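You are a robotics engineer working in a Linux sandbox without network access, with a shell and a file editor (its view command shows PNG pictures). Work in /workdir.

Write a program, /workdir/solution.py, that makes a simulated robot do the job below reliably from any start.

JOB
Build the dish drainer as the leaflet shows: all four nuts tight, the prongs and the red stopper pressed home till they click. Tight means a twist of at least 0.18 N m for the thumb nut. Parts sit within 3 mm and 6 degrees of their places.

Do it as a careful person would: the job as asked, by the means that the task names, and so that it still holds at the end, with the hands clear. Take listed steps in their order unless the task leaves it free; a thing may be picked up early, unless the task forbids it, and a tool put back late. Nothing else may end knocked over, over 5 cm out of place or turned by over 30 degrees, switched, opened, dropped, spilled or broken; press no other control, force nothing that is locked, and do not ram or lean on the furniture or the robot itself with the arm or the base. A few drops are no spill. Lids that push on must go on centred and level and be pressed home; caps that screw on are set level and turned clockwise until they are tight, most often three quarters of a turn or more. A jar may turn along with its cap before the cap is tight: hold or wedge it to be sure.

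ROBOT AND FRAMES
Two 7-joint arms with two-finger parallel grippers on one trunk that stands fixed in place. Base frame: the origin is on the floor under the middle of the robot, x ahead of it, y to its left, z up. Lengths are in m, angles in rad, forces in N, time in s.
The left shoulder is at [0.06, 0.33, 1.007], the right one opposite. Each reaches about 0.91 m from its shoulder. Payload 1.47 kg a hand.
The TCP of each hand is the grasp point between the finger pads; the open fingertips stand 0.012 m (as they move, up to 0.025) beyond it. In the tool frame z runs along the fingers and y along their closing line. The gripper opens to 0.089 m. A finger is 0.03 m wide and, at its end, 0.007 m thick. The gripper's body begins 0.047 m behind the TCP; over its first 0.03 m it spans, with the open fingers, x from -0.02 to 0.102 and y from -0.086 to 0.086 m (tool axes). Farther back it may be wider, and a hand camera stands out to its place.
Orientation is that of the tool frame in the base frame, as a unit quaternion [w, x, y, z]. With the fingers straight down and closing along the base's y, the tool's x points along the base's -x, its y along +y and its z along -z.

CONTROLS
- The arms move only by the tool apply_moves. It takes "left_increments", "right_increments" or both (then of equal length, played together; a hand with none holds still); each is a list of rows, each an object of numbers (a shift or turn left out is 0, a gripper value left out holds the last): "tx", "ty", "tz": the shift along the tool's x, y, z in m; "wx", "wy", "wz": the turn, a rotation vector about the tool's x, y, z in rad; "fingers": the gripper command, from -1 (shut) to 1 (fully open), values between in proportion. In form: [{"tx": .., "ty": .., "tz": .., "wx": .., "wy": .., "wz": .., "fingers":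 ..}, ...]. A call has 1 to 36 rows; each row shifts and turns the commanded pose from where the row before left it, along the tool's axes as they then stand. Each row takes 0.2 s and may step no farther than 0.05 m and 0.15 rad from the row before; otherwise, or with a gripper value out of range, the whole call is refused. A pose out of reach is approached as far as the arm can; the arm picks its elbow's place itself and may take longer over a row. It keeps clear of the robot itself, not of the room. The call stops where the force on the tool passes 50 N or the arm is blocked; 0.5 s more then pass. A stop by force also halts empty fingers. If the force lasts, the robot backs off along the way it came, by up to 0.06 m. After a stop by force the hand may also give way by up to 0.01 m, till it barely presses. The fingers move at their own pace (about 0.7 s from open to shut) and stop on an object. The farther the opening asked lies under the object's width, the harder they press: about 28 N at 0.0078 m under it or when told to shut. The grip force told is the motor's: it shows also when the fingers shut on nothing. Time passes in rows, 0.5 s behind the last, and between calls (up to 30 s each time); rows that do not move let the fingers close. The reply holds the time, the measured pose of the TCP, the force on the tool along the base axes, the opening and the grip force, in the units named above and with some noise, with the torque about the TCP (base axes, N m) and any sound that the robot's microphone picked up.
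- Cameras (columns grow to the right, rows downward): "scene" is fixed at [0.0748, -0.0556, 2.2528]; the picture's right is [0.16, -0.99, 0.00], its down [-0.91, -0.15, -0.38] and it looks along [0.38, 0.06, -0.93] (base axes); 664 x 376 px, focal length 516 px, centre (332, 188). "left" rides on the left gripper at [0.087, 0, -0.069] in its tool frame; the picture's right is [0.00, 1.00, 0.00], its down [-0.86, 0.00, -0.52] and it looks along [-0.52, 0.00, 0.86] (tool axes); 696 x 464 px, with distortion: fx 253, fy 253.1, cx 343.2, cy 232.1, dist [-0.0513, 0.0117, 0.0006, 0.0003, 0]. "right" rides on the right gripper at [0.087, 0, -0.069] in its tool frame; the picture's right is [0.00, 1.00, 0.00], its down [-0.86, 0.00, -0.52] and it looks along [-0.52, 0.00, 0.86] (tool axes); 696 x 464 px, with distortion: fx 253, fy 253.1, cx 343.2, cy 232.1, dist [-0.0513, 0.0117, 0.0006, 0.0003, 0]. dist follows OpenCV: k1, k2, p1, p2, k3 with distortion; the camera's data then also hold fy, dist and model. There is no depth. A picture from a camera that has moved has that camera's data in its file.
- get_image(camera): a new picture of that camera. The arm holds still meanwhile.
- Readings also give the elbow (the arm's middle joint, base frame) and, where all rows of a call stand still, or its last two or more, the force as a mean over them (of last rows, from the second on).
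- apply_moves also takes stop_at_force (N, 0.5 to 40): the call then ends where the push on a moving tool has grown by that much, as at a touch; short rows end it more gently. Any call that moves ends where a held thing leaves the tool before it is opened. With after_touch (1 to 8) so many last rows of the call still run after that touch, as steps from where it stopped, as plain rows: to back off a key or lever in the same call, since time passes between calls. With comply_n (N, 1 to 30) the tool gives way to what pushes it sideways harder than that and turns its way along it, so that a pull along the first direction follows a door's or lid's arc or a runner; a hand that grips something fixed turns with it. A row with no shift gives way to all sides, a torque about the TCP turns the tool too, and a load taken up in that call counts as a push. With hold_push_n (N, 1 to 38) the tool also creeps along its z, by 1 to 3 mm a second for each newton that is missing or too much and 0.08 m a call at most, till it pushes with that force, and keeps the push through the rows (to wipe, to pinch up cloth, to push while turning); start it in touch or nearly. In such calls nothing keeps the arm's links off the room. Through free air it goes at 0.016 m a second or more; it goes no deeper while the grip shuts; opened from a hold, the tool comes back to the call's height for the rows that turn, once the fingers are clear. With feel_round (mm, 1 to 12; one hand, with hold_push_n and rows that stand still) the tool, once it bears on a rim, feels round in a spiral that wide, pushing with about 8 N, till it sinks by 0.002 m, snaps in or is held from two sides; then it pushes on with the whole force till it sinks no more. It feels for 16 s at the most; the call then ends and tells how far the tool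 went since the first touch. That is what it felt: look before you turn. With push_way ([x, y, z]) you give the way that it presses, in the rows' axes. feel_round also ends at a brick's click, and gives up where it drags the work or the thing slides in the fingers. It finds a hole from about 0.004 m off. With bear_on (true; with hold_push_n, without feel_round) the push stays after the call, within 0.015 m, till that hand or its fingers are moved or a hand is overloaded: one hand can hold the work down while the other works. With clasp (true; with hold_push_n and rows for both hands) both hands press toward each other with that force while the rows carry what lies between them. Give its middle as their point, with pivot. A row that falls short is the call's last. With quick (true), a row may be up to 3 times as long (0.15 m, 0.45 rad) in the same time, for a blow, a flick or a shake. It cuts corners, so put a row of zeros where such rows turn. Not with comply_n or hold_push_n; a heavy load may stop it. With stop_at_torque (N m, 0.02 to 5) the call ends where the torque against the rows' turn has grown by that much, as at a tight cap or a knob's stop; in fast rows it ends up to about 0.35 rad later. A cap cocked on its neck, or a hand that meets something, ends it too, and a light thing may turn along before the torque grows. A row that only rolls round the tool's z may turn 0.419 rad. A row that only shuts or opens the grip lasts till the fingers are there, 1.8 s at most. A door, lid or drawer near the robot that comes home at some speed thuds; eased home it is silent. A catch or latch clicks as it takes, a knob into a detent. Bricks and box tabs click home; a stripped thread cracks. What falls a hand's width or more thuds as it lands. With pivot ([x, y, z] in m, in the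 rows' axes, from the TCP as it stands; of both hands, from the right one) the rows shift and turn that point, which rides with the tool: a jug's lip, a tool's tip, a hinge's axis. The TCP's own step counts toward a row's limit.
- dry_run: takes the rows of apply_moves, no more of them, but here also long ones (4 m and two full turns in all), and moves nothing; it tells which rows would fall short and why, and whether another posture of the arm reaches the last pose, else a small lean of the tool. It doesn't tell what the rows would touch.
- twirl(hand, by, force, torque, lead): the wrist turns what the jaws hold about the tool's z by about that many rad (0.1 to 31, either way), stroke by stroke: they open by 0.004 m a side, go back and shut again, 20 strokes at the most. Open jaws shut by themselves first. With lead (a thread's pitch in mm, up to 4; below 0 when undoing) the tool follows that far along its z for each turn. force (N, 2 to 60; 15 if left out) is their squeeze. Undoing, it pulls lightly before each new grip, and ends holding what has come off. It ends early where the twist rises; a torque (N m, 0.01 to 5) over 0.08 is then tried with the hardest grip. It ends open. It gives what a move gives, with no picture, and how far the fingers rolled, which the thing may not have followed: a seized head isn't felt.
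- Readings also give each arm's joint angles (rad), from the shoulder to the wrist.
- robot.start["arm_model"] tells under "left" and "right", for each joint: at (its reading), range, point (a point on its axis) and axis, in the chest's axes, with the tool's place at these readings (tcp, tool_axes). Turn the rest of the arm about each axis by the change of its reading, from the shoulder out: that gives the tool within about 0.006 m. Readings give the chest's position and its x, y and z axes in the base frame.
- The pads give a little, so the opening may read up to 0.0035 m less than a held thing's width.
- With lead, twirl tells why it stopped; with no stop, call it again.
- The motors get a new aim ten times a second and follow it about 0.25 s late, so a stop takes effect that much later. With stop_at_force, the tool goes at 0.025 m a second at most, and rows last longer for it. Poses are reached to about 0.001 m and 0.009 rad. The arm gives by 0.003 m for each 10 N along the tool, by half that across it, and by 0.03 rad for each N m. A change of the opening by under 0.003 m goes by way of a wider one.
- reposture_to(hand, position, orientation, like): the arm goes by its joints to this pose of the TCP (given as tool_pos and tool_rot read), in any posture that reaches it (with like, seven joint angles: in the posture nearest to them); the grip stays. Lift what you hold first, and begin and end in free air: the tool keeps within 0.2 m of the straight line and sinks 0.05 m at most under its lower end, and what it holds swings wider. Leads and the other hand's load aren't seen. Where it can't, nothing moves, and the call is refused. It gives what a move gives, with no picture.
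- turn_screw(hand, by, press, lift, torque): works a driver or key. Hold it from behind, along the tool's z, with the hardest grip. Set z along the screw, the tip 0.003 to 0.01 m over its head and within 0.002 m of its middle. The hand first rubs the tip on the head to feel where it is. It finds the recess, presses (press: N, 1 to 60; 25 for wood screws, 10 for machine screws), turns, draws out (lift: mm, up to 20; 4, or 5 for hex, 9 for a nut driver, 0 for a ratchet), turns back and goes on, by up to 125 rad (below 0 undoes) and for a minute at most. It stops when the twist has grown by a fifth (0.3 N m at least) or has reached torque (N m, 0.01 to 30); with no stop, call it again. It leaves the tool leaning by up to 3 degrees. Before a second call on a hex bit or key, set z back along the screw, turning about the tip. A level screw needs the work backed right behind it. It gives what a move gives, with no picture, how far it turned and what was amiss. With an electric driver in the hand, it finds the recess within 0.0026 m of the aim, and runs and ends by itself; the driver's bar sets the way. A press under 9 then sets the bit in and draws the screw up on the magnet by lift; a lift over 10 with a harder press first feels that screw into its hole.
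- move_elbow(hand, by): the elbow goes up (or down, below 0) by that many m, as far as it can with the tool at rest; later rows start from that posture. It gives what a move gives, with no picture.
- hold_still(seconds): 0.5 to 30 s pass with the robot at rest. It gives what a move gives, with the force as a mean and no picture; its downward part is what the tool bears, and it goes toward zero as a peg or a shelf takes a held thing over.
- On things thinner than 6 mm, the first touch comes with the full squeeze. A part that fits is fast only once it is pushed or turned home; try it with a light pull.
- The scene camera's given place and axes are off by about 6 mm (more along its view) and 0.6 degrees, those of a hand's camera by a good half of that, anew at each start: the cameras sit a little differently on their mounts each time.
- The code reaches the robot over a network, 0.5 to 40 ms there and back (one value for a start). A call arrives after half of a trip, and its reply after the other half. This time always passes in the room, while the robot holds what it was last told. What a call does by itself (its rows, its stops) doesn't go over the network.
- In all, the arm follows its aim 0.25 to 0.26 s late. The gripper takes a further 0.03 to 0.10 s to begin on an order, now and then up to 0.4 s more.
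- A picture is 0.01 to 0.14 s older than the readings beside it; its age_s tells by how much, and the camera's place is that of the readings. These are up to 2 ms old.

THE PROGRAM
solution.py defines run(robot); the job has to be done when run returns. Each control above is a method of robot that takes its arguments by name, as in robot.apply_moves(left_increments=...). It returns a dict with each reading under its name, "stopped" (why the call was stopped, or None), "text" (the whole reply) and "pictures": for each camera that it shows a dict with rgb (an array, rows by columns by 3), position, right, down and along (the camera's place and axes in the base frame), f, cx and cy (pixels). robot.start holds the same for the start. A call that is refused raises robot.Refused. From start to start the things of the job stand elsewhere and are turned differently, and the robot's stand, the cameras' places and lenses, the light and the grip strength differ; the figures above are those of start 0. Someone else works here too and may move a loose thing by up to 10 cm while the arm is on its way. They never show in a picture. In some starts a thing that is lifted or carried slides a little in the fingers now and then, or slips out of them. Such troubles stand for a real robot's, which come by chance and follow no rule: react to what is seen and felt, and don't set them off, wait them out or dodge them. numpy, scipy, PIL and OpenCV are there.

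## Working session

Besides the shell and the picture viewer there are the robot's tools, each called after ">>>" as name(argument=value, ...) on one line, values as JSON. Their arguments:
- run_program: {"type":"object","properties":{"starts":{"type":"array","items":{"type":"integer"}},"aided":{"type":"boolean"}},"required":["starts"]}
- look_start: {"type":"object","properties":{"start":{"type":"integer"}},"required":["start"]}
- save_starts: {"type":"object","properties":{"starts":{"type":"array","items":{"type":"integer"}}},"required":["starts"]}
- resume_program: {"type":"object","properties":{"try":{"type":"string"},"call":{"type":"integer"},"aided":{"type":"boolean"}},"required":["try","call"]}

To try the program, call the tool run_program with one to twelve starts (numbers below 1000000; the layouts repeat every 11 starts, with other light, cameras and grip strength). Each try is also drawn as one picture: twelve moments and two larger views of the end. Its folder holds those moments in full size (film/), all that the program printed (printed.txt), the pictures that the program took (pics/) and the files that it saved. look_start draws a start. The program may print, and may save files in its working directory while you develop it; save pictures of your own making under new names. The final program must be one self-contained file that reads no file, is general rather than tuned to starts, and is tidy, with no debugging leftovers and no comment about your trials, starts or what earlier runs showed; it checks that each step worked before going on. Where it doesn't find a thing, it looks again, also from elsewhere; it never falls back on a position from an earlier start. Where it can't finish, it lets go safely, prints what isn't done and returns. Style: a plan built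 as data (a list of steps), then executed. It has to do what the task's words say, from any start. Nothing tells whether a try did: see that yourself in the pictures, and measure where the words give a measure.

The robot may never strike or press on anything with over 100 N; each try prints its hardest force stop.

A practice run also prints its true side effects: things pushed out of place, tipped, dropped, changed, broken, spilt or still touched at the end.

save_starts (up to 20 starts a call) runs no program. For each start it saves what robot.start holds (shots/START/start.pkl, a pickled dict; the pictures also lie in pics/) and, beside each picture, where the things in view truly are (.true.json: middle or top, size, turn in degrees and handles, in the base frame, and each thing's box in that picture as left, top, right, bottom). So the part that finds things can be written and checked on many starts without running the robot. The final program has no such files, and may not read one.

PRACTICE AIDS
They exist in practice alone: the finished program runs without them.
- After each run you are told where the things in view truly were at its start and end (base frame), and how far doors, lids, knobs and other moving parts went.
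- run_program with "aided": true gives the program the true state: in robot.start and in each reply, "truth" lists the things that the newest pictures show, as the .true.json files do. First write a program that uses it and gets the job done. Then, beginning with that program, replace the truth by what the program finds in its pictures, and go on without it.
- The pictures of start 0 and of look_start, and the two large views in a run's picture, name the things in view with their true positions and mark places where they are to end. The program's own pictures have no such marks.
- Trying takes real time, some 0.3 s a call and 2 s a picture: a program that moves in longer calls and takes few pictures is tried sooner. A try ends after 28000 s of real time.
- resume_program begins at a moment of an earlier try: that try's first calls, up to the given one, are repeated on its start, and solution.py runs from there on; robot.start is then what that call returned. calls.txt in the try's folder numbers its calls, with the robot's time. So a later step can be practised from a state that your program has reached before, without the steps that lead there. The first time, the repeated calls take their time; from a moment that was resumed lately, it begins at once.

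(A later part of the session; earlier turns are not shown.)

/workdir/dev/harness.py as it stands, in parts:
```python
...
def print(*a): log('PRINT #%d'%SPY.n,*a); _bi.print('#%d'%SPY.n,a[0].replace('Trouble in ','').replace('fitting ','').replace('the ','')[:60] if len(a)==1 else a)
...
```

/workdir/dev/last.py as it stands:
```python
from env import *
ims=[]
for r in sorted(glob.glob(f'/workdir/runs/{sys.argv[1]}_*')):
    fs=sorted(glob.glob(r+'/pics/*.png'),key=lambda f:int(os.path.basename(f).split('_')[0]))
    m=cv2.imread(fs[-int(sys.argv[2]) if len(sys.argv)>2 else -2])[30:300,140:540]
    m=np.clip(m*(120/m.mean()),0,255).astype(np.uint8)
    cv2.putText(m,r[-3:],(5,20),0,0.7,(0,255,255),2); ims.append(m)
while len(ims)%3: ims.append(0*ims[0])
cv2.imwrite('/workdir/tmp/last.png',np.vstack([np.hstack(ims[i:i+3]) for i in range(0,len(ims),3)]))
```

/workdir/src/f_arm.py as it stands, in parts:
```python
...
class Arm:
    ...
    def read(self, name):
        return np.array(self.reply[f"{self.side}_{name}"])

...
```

View /workdir/tmp/a.png

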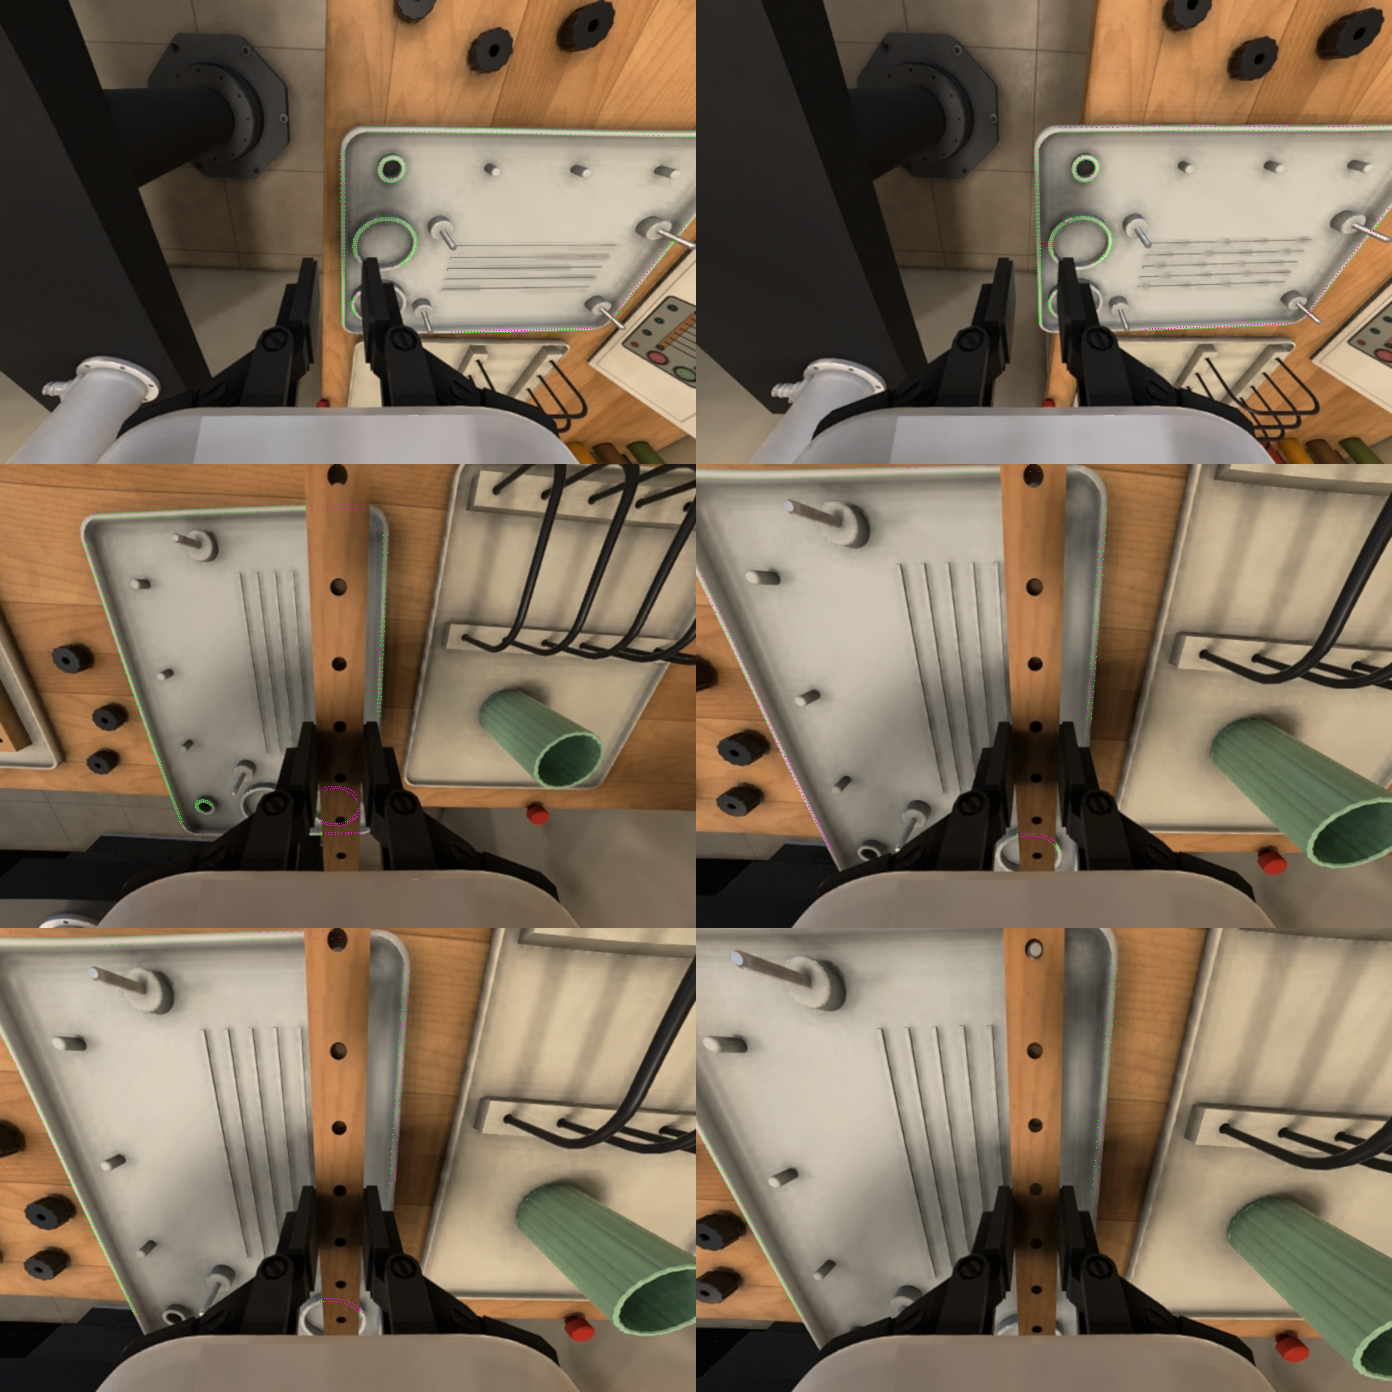

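```bash
cd /workdir/dev; python - <<'E'
import glob,re,collections
C=collections.Counter(); out=[]
for f in sorted(glob.glob('/workdir/runs/0*/log.txt')):
    if int(f.split('/')[-2][:3])<17: continue
    s=open(f).read()
    for m in re.finditer(r"> pick_up \('rail', '(\w+)'.*?lean (-?[\d.]+)(.*?)(?=\n> pick_up|\Z)",s,re.S):
        b=m.group(3)
        if '> insert' not in b: continue
        b=b.split('> insert')[1].split('\n>')[0].split('seated')[0]
        z=[float(x.group(1).split()[-1]) for x in re.finditer(r"t [\d.]+ \[([^\]]*)\].*'stop_at_force': 4\}",b)]
        C[len(z)]+=1
        if len(z)!=1 or z[0]>792: out.append((f.split('/')[-2],m.group(1),m.group(2),z))
print(C); [print(o) for o in out]
E
cat x3.py | cut -c1-200 | head -40
```

```text
Counter({1: 75, 2: 13, 0: 5, 7: 4, 6: 2, 15: 1, 8: 1, 4: 1, 5: 1})
('017_start155', 'right', '0.45', [818.7, 793.0])
('017_start156', 'left', '0.00', [816.4, 788.5])
('017_start159', 'left', '0.00', [816.0, 816.1, 815.9, 815.9, 816.1, 816.1, 787.0])
('017_start160', 'left', '0.15', [818.4, 799.6])
('017_start160', 'left', '0.00', [810.3])
('017_start161', 'left', '0.00', [817.4, 800.6])
('017_start162', 'left', '0.00', [800.4])
('017_start162', 'left', '0.00', [817.3, 788.9])
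('017_start163', 'left', '0.00', [802.7])
('017_start163', 'left', '0.00', [])
('017_start164', 'left', '0.15', [818.2, 790.5])
('017_start165', 'left', '0.15', [801.3])
('018_start176', 'left', '0.15', [])
('018_start176', 'left', '0.15', [])
('018_start176', 'left', '0.15', [818.4])
('018_start176', 'left', '0.15', [814.1])
('018_start177', 'right', '0.30', [806.9])
('018_start179', 'left', '0.00', [816.3, 797.1])
('018_start180', 'left', '0.15', [810.1])
('018_start181', 'left', '0.00', [])
('018_start181', 'left', '0.00', [795.3])
('018_start182', 'left', '0.00', [816.8, 788.3])
('018_start183', 'left', '0.00', [816.6, 816.5, 816.6, 816.5, 816.5, 816.5, 801.1])
('018_start184', 'left', '0.00', [815.5, 815.8, 815.7, 816.4, 816.6, 787.8])
('018_start185', 'left', '0.00', [817.9, 791.8])
('018_start187', 'left', '0.15', [813.6])
('018_start187', 'left', '0.15', [808.5])
('018_start187', 'left', '0.15', [805.7])
('018_start187', 'left', '0.15', [816.1])
('019_start188', 'left', '0.00', [816.6, 788.0])
('019_start189', 'left', '0.00', [816.8, 787.9])
('019_start191', 'left', '0.15', [819.3, 819.2, 819.0, 819.0, 819.1, 819.1, 792.9])
('019_start193', 'left', '0.15', [802.5])
('019_start194', 'left', '0.00', [816.7])
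('019_start194', 'left', '0.00', [793.5])
('019_start195', 'left', '0.00', [817.4, 817.4, 817.5, 817.3, 817.3, 817.3, 817.3, 817.3, 817.0, 820.0, 819.9, 820.5, 819.9, 820.2, 820.0])
('019_start195', 'left', '0.00', [819.4, 819.2, 819.4, 819.2, 819.3, 819.3, 819.2, 811.3])
('019_start195', 'left', '0.00', [824.6, 823.8, 823.3, 822.6])
('019_start195', 'left', '0.00', [827.3, 824.4, 822.2, 825.0, 823.8, 822.1, 801.7])
('019_start197', 'left', '-0.15', [795.9])
('019_start198', 'left', '0.00', [815.7, 795.8])
('020_start194', 'left', '0.00', [817.3, 799.9])
('020_start194', 'left', '0.00', [809.4])
('020_start195', 'left', '0.00', [])
('020_start202', 'left', '0.00', [816.4, 811.9, 817.5, 817.1, 788.5])
('020_start203', 'left', '0.00', [816.2, 815.7, 816.8, 817.0, 817.0, 806.4])
('020_start208', 'left', '0.30', [796.9])
('028_start220', 'left', '0.15', [792.5])

def _run(robot):
    B,plan=restore(robot); W=B.world; W.base.match=1
    for a in B.arms: a.wall=W.wall
    H=[W.seated(s) for s in SEATS[HOOP]]
    def leans(arm,tag):
        v=arm.look(); B.check_base(v)
        o=['%4d/%3d'%(1000*rotvec_of(t.slant)[0],1000*rotvec_of(t.slant)[2]) if _ss(t,v) else '    -   ' for t in H]
        tr=sorted([(round((apply(inverse(W.base.frame),t['centre'])*1000)[0]),t['tilt']) for t in SPY.truth if 'hoop' in t['name']])
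        log('LEAN',tag,*o,[t[1] for t in tr],'yaw %.1f'%(1000*yaw_of(W.base.frame)))
    arm,g=plan_hoop_grip(W,B.arms,H[2],None); B.travel(arm,H[2].frame@g,0.0146)
    for i in range(7):
        leans(arm,'t%d'%(30*i)); robot.hold_still(seconds=30)
    global WEDGED_LEAN
    WEDGED_LEAN=-1
    for rnd in range(4):
        for k in range(5,-1,-1):
            try: B.wedge(H[k])
            except Trouble as e: log('LEAN trouble',e); B.recover()
            leans(B.busy,'w%d'%(k+1))
```

```bash
cd /workdir; cmp solution.py bak/solution_c11.py && echo same; wc -l solution.py; ls runs | tail -15; cd dev; python last.py 029; ls -la ../tmp/last.png tmp/last.png 2>/dev/null
```

```text
same
1937 solution.py
026_start220
027_start220
028_start220
029_start221
029_start222
029_start223
029_start224
029_start225
029_start226
029_start227
029_start228
029_start229
029_start230
029_start231
029_start242
-rw-r--r-- 1 agent agent 2043794 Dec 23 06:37 ../tmp/last.png
```

View /workdir/tmp/last.png

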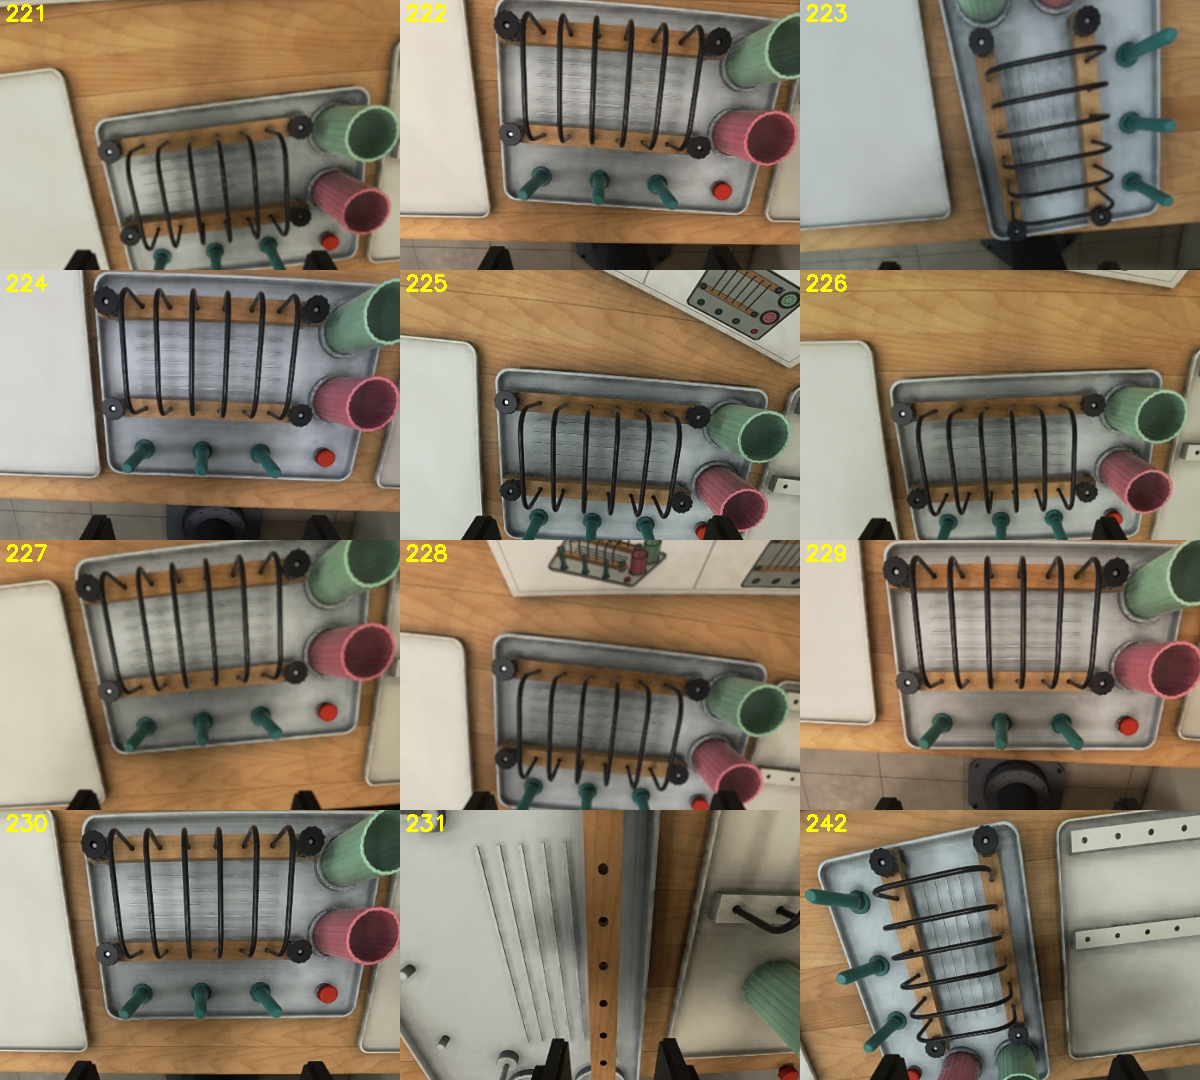

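```bash
cd /workdir; cat src/h_job.py
```

```text
# ---------------------------------------------------------------------------- the work

SURVEY = [(0.38, 0.36, 0.0, 0.35), (0.52, 0.34, 1.5, 0.45), (0.64, 0.33, 0.0, 0.5), (0.55, 0.22, -1.5, 0.2)]
FROM_ABOVE = [(-1.5, 0.1, 0.3), (-0.5, 0.55, 0.3), (0.5, 0.2, 0.3), (1.5, 0.4, 0.3)]
FROM_ASIDE = [(2.2, -0.3, 0.24), (0.75, -0.2, 0.22), (-0.75, -0.2, 0.22), (-2.2, -0.3, 0.24)]
PECKS = np.vstack([np.zeros((2, 3)), 1.5 * MM * circle(6), 3 * MM * circle(10)])
SLIDES = [pose((x * MM, 0, z * MM), (0, turn, 0)) for x in (-7, 0, 7) for z in (-7, 0, 7) for turn in (-0.14, 0, 0.14)]
SLIDE_SPREAD = np.array([5 * MM, 0.7 * MM, 5 * MM, 0.02, 0.1, 0.003])
BASE_FITS = [(0.4 * BASE.spread, (4, 3, 2, 2), 0.8),
             (np.array([2 * MM, 2 * MM, 2 * MM, 0.01, 0.01, 0.02]), (6, 5, 4, 3, 2, 2), 0.6),
             (2 * BASE.spread, (16, 14, 12, 10) + WIDE_REACHES, BASE.least_match)]
TOUCH_FORCE, WEDGE_TORQUE, WEDGED_LEAN, LEAN_LIMIT = 4, 0.1, 0.027, 0.045
SEATING_TORQUE, TIGHT_TORQUES = 0.1, (0.25, 0.3)
MOST_TUGS = 4


class Builder:
    """Carries out the steps.

    busy is the arm at work, load the thing in its hand, hold that thing's pose in the tool's frame and origin the
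    pose it was taken from. doubts are places that need another look, misses those where a thing didn't show, and
    tugs counts the attempts at each slide of the base."""

    def __init__(self, robot):
        self.arms = [Arm(robot, "left"), Arm(robot, "right")]
        self.world, self.doubts, self.misses, self.tugs = World(), [], [], Counter()
        self.busy = self.load = self.hold = self.origin = None

    # ------------------------------------------------------------------------ moving

    def bulk(self, arm):
        """Points on the hand and on what it holds, in tool axes."""
        points = gripper_points(round(arm.opening, 2))
        return points if self.load is None else np.vstack([points, apply(self.hold, np.vstack(self.load.kind.pieces))])

    def rise(self, arm):
        lift = raised(arm.aim, self.bulk(arm))[2, 3] - arm.aim[2, 3]
        if lift > 3 * MM:
            arm.go(shift(z=lift) @ arm.aim if self.load else backed_off(arm.aim, lift))

    def travel(self, arm, goal, opening=None):
        """Goes up and across to above goal, round the leaflet if need be, once the other arm is out of the way."""
        if self.busy not in (arm, None):
            self.travel(self.busy, self.busy.rest)
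        self.busy = arm
        points = self.bulk(arm) if opening is None else np.vstack([self.bulk(arm), gripper_points(opening)])
        start, end, obstacles = raised(arm.aim, points), raised(goal, points), self.world.obstacles([self.load])
        for back in np.arange(0, 0.4, 0.05):
            limit = max(start[0, 3], end[0, 3]) - back
            detour = [shift(x=limit - tool[0, 3]) @ tool for tool in (start, end) if tool[0, 3] > limit]
            stops = [start, *detour, end]
            way = [tool for pair in zip(stops, stops[1:]) for tool in arm.between(*pair)]
            rooms = [self.world.room(obstacles, apply(tool, points)) for tool in way]
            if min(rooms) >= min(rooms[0], rooms[-1]):
                break
        self.rise(arm)
        for stop in stops[1:]:
            stride = 3 if max(arm.fold(arm.aim), arm.fold(stop)) > 0.06 else 6
            for tool in arm.between(arm.aim, stop)[::-stride][::-1]:
                arm.untwist()
                arm.go(raised(tool, points), opening)
        arm.untwist()

    def withdraw(self):
        if self.busy:
            self.travel(self.busy, self.busy.rest)
        self.busy = None

    # ------------------------------------------------------------------------ looking

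    def look_over_table(self, arm):
        views = []
        for x, y, yaw, lean in SURVEY:
            self.travel(arm, tool_pose((x, y * arm.sign, TABLE + 0.33), yaw * arm.sign, lean), FULLY_OPEN)
            views.append(arm.look())
        return views

    def look_around(self, point, sides, arm=None):
        """Pictures of a point from sides given as turn, lean and distance, or from as near as is safe."""
        arm = arm or max(self.arms, key=lambda arm: arm.sign * point[1] + 0.15 * (arm is self.busy))
        obstacles, hand, views = self.world.obstacles(), gripper_points(FULLY_OPEN), []
        for turn, lean, distance in sides:
            tool = tool_pose(point, arm.bearing(tool_pose(point, 0)) + turn * arm.sign, lean)
            tool = raised(tool @ shift(*-apply(CAMERA_IN_TOOL, (0, -0.25 * distance, distance))), hand)
            retreat = ((0.48, 0.33 * arm.sign, TABLE + 0.2) - tool[:3, 3]) / 12
            for _ in range(12):
                if arm.at_ease(tool) and self.world.room(obstacles, apply(tool, hand)) == len(MARGINS):
                    self.travel(arm, tool, FULLY_OPEN)
                    views.append(arm.look())
                    break
                tool = shift(*retreat) @ tool
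        return views

    def find_base(self, views, cameras=()):
        """Searches the views for the base, and calibrates the given cameras on it."""
        options = []
        for thing in sweep(BASE, views, WORK_AREA, TABLE, 4):
            for camera in cameras:
                camera.mount = np.eye(4)
            fit(thing, views, reaches=(8, 8, 6, 6, 4, 3, 2), cameras=cameras)
            options.append((thing, [camera.mount for camera in cameras]))
        base, mounts = max(options, key=lambda option: option[0].match, default=(None, []))
        if base is None or base.match < BASE.least_match:
            raise Trouble("the base wasn't found")
        for camera, mount in zip(cameras, mounts):
            camera.mount = mount
        self.world.base = base
        self.world.move_base(base.frame)

    def check_base(self, view):
        """Follows the base if it has shifted a little."""
        world = self.world
        hidden_by = [thing for thing in world.parts if thing.seat is not None or thing is self.load]
        best = Thing(BASE, world.base.frame)
        for spread, reaches, enough in BASE_FITS:
            base = fit(Thing(BASE, world.base.frame), [view], spread, None, reaches, hidden_by)
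            best = base if base.match > best.match + 0.05 else best
            if best.match > enough:
                level = upright((*best.position[:2], TABLE), yaw_of(best.frame))
                world.move_base(level if world.bears(level) else best.frame)
                return
        world.base.match = 0.0
        raise Trouble("the base isn't where it was")

    def check_load(self, arm, view):
        """Measures how the load sits in the fingers."""
        thing, kind, tool = self.load, self.load.kind, arm.tool
        if not arm.holds(kind):
            raise Trouble(f"the {kind.name} slipped out of the fingers")
        pads, thing.frame = tool @ shift(z=12 * MM), tool @ self.hold
        sighting = fit(Thing(kind, thing.frame), [view], kind.play, pads, (6, 4, 3, 2, 2))
        if sighting.match < 0.75 and not kind.small:
            guesses = [Thing(kind, pads @ slide @ inverse(pads) @ thing.frame) for slide in SLIDES]
            slid = max((fit(guess, [view], SLIDE_SPREAD, pads, WIDE_REACHES) for guess in guesses),
                       key=lambda option: option.match)
            sighting = slid if slid.match > sighting.match + 0.2 else sighting
        moved, self.hold = norm(sighting.middle - thing.middle), inverse(tool) @ sighting.frame
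        thing.frame = sighting.frame
        if sighting.match < 0.4 or kind.small and moved > 3 * MM:
            raise Trouble(f"the {kind.name} slid in the fingers")

    def lose(self, thing):
        """Forgets a thing, so that it is looked for anew."""
        self.world.parts.remove(thing)
        self.doubts.append(np.r_[thing.middle[:2], TABLE])

    def relocate(self, thing, view):
        """Makes sure that a loose thing is still where it was, unless it has proved hard to see there."""
        sighting = sighted(thing, [view])
        if sighting.match > thing.kind.least_match:
            thing.frame = sighting.frame
        elif all(norm(thing.middle - point) > 4 * MM for point in self.misses):
            self.misses.append(thing.middle)
            self.lose(thing)
            raise Trouble(f"the {thing.kind.name} isn't where it was")

    def confirm(self, things, views):
        """Makes sure that things sit in their seats; looks from more sides before it doubts that."""
        for sides in ([], FROM_ABOVE, FROM_ASIDE):
            for view in self.look_around(things[0].middle, sides)[::-1] or views:
                self.check_base(view)
                things = [thing for thing in things if not shows_seated(thing, view)]
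            if not things:
                return
        for thing in things:
            self.lose(thing)
        raise Trouble(f"a {things[0].kind.name} isn't in its place")

    # ------------------------------------------------------------------------ taking and putting

    def pick_up(self, carry):
        """Comes down on a thing in two stages, making sure at each that it is still there, and grips it."""
        arm, thing, world = carry.arm, carry.thing, self.world
        self.travel(arm, backed_off(thing.frame @ carry.grip, 30 * MM), carry.opening)
        self.relocate(thing, arm.look())
        tool = thing.frame @ carry.grip
        over = np.vstack(thing.pieces)[:, 2].max() + 8 * MM - apply(tool, gripper_points(carry.opening))[:, 2].min()
        arm.descend(backed_off(tool, over))
        self.relocate(thing, arm.look())
        tool = thing.frame @ carry.grip
        arm.settle(backed_off(tool, over - 4 * MM), [0])
        if arm.feel(backed_off(arm.aim, tool[2, 3] - arm.tool[2, 3]), TOUCH_FORCE + 1, 4 * MM) \
                and arm.tool[2, 3] > tool[2, 3] + 3 * MM:
            for finger in finger_blocks(carry.opening)[:2]:
                world.note_bump(apply(arm.tool, finger[:4]))
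            self.lose(thing)
            raise Trouble(f"the fingers met something beside the {thing.kind.name}")
        arm.grip(0.0)
        if not arm.holds(thing.kind):
            arm.grip(carry.opening)
            self.lose(thing)
            raise Trouble(f"the fingers missed the {thing.kind.name}")
        self.load, self.hold, self.origin = thing, inverse(arm.tool) @ thing.frame, thing.frame
        self.hold[1, 3] -= (self.hold @ carry.grip)[1, 3]
        if not arm.pull(30 * MM):
            raise Trouble(f"the {thing.kind.name} didn't come free")

    def let_go(self, arm):
        self.load.frame = arm.tool @ self.hold
        arm.grip(self.load.kind.width + 2 * RELEASE_GAP)
        self.load = None

    def set_down(self, arm, place):
        """Lowers the load on a place; a hoop is worked back into its holder."""
        thing = self.load
        if thing.kind is HOOP:
            place = shift(z=-10 * MM) @ upright(apply(place, 10 * MM * UP), yaw_of(place))
        tool = place @ inverse(self.hold)
        self.travel(arm, tool)
        arm.descend(shift(z=35 * MM) @ tool)
        for offset in PECKS:
            arm.settle(shift(*offset + 25 * MM * UP) @ tool)
            arm.feel(shift(z=-40 * MM) @ arm.aim, TOUCH_FORCE, 3 * MM)
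            if thing.kind is not HOOP or arm.tool[2, 3] < tool[2, 3] + 6 * MM:
                break
        self.let_go(arm)
        self.rise(arm)
        thing.examined, thing.match = False, min(thing.match, 0.7)
        if thing.kind is not HOOP and not thing.fallen:
            thing.frame = upright((*thing.position[:2], self.world.floor_at(thing.position)), yaw_of(thing.frame))

    def move_aside(self, thing, near, keep_out=(), onward=None):
        """Puts a thing on a free place, and tells whether there was a way to."""
        carry = plan_move(self.world, self.arms, thing, near, keep_out, onward)
        if carry:
            self.pick_up(carry)
            self.origin = carry.target
            self.set_down(carry.arm, carry.target)
        return bool(carry)

    def make_way(self, thing, target):
        """Moves a neighbour that keeps the hands from a thing, or else stands the thing where it is handier."""
        def distance(other):
            return norm(other.position - thing.position)

        def move_one(others):
            return any(self.move_aside(other, other.position, [thing.position + 0.16 * circle(12)]) for other in others)

        world = self.world
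        neighbours = [other for other in sorted(world.parts, key=distance)
                      if other.seat is None and other.kind is not HOOP and 0 < distance(other) < 0.2]
        culprits = (other for other in neighbours if not thing.fallen
                    and plan_carry(world, self.arms, thing, target, world.obstacles([thing, other])))
        return (move_one(culprits)
                or thing.kind is not HOOP and self.move_aside(thing, (thing.position + (0.45, 0, 0)) / 2, onward=target)
                or move_one(neighbours))

    def gather(self, kind):
        """The loose parts of a kind, after a search if there are none and a closer look at any that is unclear."""
        world = self.world
        if not world.loose(kind):
            world.update([view for arm in self.arms for view in self.look_over_table(arm)], WORK_AREA)
        for side in (0, 0.3, -0.3):
            if not world.loose(kind):
                world.update(self.look_around(world.base.position + (0, side, 0), FROM_ABOVE + FROM_ASIDE), WORK_AREA)
        for thing in world.loose(kind):
            if not thing.examined and (thing.match < kind.sure_match or thing.fallen):
                views = self.look_around(thing.middle, FROM_ASIDE + FROM_ABOVE[:1])
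                thing.examined, thing.match = True, 0.0
                world.update(views, around(thing.middle, 0.15), [kind])
        return world.loose(kind)

    def choose(self, kind, seat):
        """Plans to bring a part to its seat: one that already lies there or on the base, or else the handiest."""
        world = self.world
        target = Thing(kind, world.base.frame @ seat)
        for _ in range(5):
            things = self.gather(kind)
            if not things:
                raise Trouble(f"no loose {kind.name} was found")
            things = [thing for thing in things if thing.overlaps(target)] \
                or [thing for thing in things if thing.overlaps(world.base)] or things
            carries = [plan_carry(world, self.arms, thing, target.frame) for thing in things if not thing.fallen]
            if any(carries):
                return min(filter(None, carries), key=lambda carry: carry.cost)
            if not any(self.make_way(thing, target.frame) for thing in things):
                break
        raise Trouble(f"no hand can bring a {kind.name} to its place")

    def insert(self, arm, seat):
        """Lines the load up over its seat by sight and lowers it by touch; tries close by if it meets the edge."""
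        kind, world = self.load.kind, self.world
        mount = Thing(SOCKETS, world.base.frame)

        def goal(height):
            return mount.frame @ shift(z=height) @ seat @ inverse(self.hold)

        def height():
            return (apply(inverse(mount.frame @ seat) @ arm.tool @ self.hold, kind.inside) - kind.inside)[:, 2].max()

        def line_up():
            view = arm.look()
            self.check_load(arm, view)
            self.check_base(view)
            mount.frame = world.base.frame
            if kind is HOOP:
                fit(mount, [view], reaches=(3, 2, 2), hidden_by=[thing for thing in world.parts if thing.kind is HOOP])

        def home():
            return arm.clicked if kind.clicks else height() < kind.slack

        self.travel(arm, goal(0))
        line_up()
        arm.descend(goal(kind.entry + 11 * MM))
        arm.sounds = ""
        for offset in PECKS:
            line_up()
            arm.settle(shift(*offset) @ goal(kind.entry + 3 * MM))
            if not arm.feel(shift(z=-height() - 14 * MM) @ arm.aim, TOUCH_FORCE):
                raise Trouble(f"the {kind.name} met nothing at its place")
            if kind.press and height() < kind.entry - 2.5 * MM and not home():
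                arm.feel(shift(z=-height() - 14 * MM) @ arm.aim, kind.press, 1.5 * MM)
            if home() and height() > 10 * MM:
                self.check_load(arm, arm.look())
            if home() and arm.holds(kind):
                return
            if not arm.pull(kind.entry + 11 * MM - height()):
                break
        raise Trouble(f"the {kind.name} wouldn't go into its place")

    def free_hand(self):
        """After a trouble, puts the load back or else down, and lifts the open hand clear."""
        arm, thing = self.busy, self.load
        if thing and arm.holds(thing.kind):
            place, self.origin = self.origin, None
            if place is not None and arm.pull(20 * MM):
                self.set_down(arm, place)
                return
            arm.feel(shift(z=TABLE - (arm.tool @ self.hold)[2, 3]) @ arm.aim, TOUCH_FORCE, 5 * MM)
        if thing:
            self.let_go(arm)
            self.lose(thing)
        elif arm and arm.read("finger_force") > 5:
            arm.grip(arm.opening + 2 * RELEASE_GAP)
        if arm:
            self.rise(arm)

    def recover(self):
        """Frees the hand, and looks again wherever something was amiss."""
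        world = self.world
        self.free_hand()
        if world.base and not world.base.match:
            self.find_base(self.look_around(world.base.position, FROM_ABOVE + FROM_ASIDE))
        while self.doubts:
            point = self.doubts.pop()
            self.doubts = [other for other in self.doubts if norm(other - point) > 0.1]
            views = self.look_around(point, FROM_ABOVE + FROM_ASIDE)
            world.check_seats(views)
            world.update(views, around(point, 0.3))

    # ------------------------------------------------------------------------ the steps; each passes over what is done

    def survey(self):
        """Looks the table over with both hands, calibrates their cameras on the base and finds the parts."""
        world, views = self.world, []
        if world.parts:
            return
        self.withdraw()
        cameras = [arm.camera for arm in self.arms]
        for arm in self.arms:
            arm.unwind()
        for arm in self.arms:
            views += self.look_over_table(arm)
            balance_colours(arm.camera, views[-len(SURVEY):])
        self.find_base(views, cameras)
        leaflets = [thing for thing in sweep(LEAFLET, views, WORK_AREA, TABLE, 8) if abs(yaw_of(thing.frame)) < 1]
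        if not leaflets:
            raise Trouble("the leaflet wasn't found")
        world.leaflet = fit(leaflets[0], views)
        for arm in self.arms[::-1]:
            views += self.look_around(world.base.position, FROM_ABOVE + FROM_ASIDE, arm)
        fit(world.base, views, reaches=WIDE_REACHES, cameras=cameras)
        for kinds in ([RAIL], PARTS):
            world.parts = []
            world.update(views, WORK_AREA, kinds)
            world.map_table(views)
        for arm in self.arms:
            arm.wall = world.wall

    def slide_base(self, seats, support):
        """Slides the base by its rim to where an upright hand reaches these seats, unless it keeps sticking.

        An overhanging end is lifted a little, or it would catch on the table's edge."""
        world, opening = self.world, 22 * MM
        done = all(thing and (thing.tight or thing.kind is not NUT) for thing in map(world.seated, seats))
        if done or self.tugs[support] == MOST_TUGS:
            return
        goal = Thing(BASE, plan_slide(world, self.arms, seats, support))
        if norm(goal.position - world.base.position) < 7 * MM:
            return
        for thing in [thing for thing in world.parts if thing.seat is None]:
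            gap = -max(cv2.pointPolygonTest(goal.footprint, corner.tolist(), True) for corner in thing.footprint)
            if gap < 20 * MM and not self.move_aside(thing, thing.position, [goal.footprint]) and gap < 5 * MM:
                raise Trouble(f"a {thing.kind.name} is in the base's way")
        self.tugs[support] += 1
        lift = 0.0 if world.bears(world.base.frame, 1.0) else BASE.sag
        arm, grip = plan_rim_grip(world, self.arms, shift(z=lift / 2) @ world.base.frame, goal.frame, opening)
        self.travel(arm, world.base.frame @ grip, opening)
        self.check_base(arm.look())
        arm.descend(shift(z=20 * MM) @ world.base.frame @ grip)
        if arm.feel(world.base.frame @ grip, TOUCH_FORCE + 1, 4 * MM):
            raise Trouble("the fingers met something beside the base's rim")
        arm.grip(0.0)
        for step in filter(any, (lift * UP, (goal.position - world.base.position) * [1, 1, 0], -lift / 3 * UP)):
            arm.feel(shift(*step) @ arm.aim, 15, 5 * MM)
        world.move_base(shift(*(arm.tool[:2, 3] - (world.base.frame @ grip)[:2, 3])) @ world.base.frame)
        arm.grip(opening)
        self.rise(arm)
        self.check_base(arm.look())
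        if abs(world.base.position[0] - goal.position[0]) > 8 * MM:
            raise Trouble("the base didn't follow the hand")

    def fit_part(self, kind, seat):
        """Brings a part to its seat. A hoop is left leaning back, which makes room for the fingers at the next one."""
        world = self.world
        if world.seated(seat):
            return
        carry = self.choose(kind, seat)
        turned_seat = inverse(world.base.frame) @ carry.target
        self.pick_up(carry)
        self.insert(carry.arm, turned_seat)
        self.let_go(carry.arm)
        carry.thing.seat = seat
        if kind is HOOP:
            carry.arm.feel(shift(*-13 * MM * world.base.frame[:3, 0]) @ carry.arm.aim, TOUCH_FORCE - 1, 3 * MM)
        self.rise(carry.arm)
        self.confirm([carry.thing], [carry.arm.look()])

    def tighten(self, seat):
        """Runs a nut down stroke by stroke until it bears each of the test torques."""
        world, opening = self.world, NUT.width + 2 * RELEASE_GAP
        nut = world.seated(seat)
        if nut.tight:
            return
        arm = max(self.arms, key=lambda arm: plan_strokes(world, arm, nut)[1] + 0.6 * (arm is self.busy))
        start, stroke = plan_strokes(world, arm, nut)
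        if not stroke:
            raise Trouble("no hand has room to turn the nut")
        grip = inverse(nut.frame) @ start
        self.travel(arm, start, opening)
        self.check_base(arm.look())
        arm.descend(shift(z=28 * MM) @ nut.frame @ grip)
        arm.settle(nut.frame @ grip, np.array([22, 12, 6, 3, 0]) * MM)
        start, turned, tests = arm.aim, 0.0, None
        while tests != []:
            arm.grip(0.0)
            if not arm.holds(NUT) or turned > 20 * np.pi:
                self.lose(nut)
                raise Trouble("the nut doesn't run down its stud")
            before = arm.roll(arm.tool)
            if tests is None:
                tests = list(TIGHT_TORQUES) if arm.twist(stroke, stop_at_torque=SEATING_TORQUE) else None
            else:
                tests = tests[1:] if arm.twist(min(stroke, 2 * FLUTE), 0.04, stop_at_torque=tests[0]) else None
            angle = before - arm.roll(arm.tool)
            turned += angle
            arm.grip(opening)
            if tests != []:
                arm.twist(-angle)
                arm.go(start)
        self.rise(arm)
        self.confirm([nut], [arm.look()])
        nut.tight = True

    def wedge(self, hoop):
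        """Stands a hoop upright and turns it between loose fingers till its legs wedge in their wide holes."""
        bar, opening = HOOP.top * UP, HOOP.width + 2 * RELEASE_GAP
        arm, grip = plan_hoop_grip(self.world, self.arms, hoop, self.busy)
        self.travel(arm, hoop.frame @ grip, opening)
        self.confirm([hoop], [arm.look()])
        if tilt_of(hoop.slant) < WEDGED_LEAN:
            return
        tool = hoop.frame @ grip
        aside = shift(*apply(hoop.frame @ hoop.slant, bar)[:2] - apply(hoop.frame, bar)[:2])
        self.travel(arm, aside @ tool, opening)
        if arm.feel(aside @ tool, TOUCH_FORCE, 5 * MM) and arm.tool[2, 3] > tool[2, 3] + 3 * MM:
            arm.feel(aside @ arm.aim, TOUCH_FORCE)
            raise Trouble("the next hoop leant in the fingers' way")
        arm.follow(arm.between(arm.aim, shift(z=2 * MM) @ tool, 4 * MM), 8 * MM)
        arm.settle(tool, [0])
        centre = shift(*apply(arm.aim @ inverse(grip), bar))
        arm.follow([centre @ spin(angle) @ inverse(centre) @ arm.aim for angle in np.r_[0.04, 0.08:0.23:0.008]],
                   stop_at_torque=WEDGE_TORQUE)
        arm.grip(opening)
        self.rise(arm)
        self.confirm([hoop], [arm.look()])

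    def straighten(self, seat):
        hoop = self.world.seated(seat)
        for _ in range(3):
            if tilt_of(hoop.slant) > WEDGED_LEAN:
                self.wedge(hoop)
        if tilt_of(hoop.slant) > LEAN_LIMIT:
            raise Trouble("the hoop still leans")

    def inspect(self):
        """Makes sure that every part still sits in its place."""
        self.confirm(list(self.world.parts), [])
        if any(tilt_of(self.world.seated(seat).slant) > LEAN_LIMIT for seat in SEATS[HOOP]):
            raise Trouble("a hoop leans")


# ---------------------------------------------------------------------------- the plan

Step = namedtuple("Step", "label action arguments")
ATTEMPTS, LEAST_SUPPORT = 8, 0.45


def assembly_plan():
    steps = [Step("finding the parts", Builder.survey, ()),
             Step("bringing the base within reach", Builder.slide_base, (SEATS[RAIL] + SEATS[NUT], LEAST_SUPPORT))]
    for kind, seats in SEATS.items():
        if kind is HOOP:
            steps.append(Step("placing the base for the hoops", Builder.slide_base, (seats, BASE.stance)))
        for number, seat in enumerate(seats, 1):
            name = f"{kind.name} {number} of {len(seats)}"
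            steps.append(Step(f"fitting {name}", Builder.fit_part, (kind, seat)))
            if kind is NUT:
                steps.append(Step(f"tightening {name}", Builder.tighten, (seat,)))
    straightening = [Step(f"straightening hoop {number}", Builder.straighten, (seat,))
                     for number, seat in enumerate(SEATS[HOOP], 1)][::-1]
    return [*steps, *straightening, Step("checking the drainer", Builder.inspect, ()),
            Step("taking the hands away", Builder.withdraw, ())]


def run(robot):
    """Works through the plan; after a trouble it recovers and begins again with the first step that isn't done."""
    builder, plan, troubles = Builder(robot), assembly_plan(), Counter()
    number = 0
    while troubles[number] < ATTEMPTS:
        try:
            builder.recover()
            for number, step in enumerate(plan):
                step.action(builder, *step.arguments)
            print("The dish drainer is built.")
            return
        except (Trouble, robot.Refused) as trouble:
            print(f"Trouble in {plan[number].label}: {trouble}")
            troubles[number] += 1
    for action in (builder.free_hand, builder.free_hand, builder.withdraw):
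        with suppress(Trouble, robot.Refused):
            action()
    print("Not done: " + ", ".join(step.label for step in plan[number:]))
```

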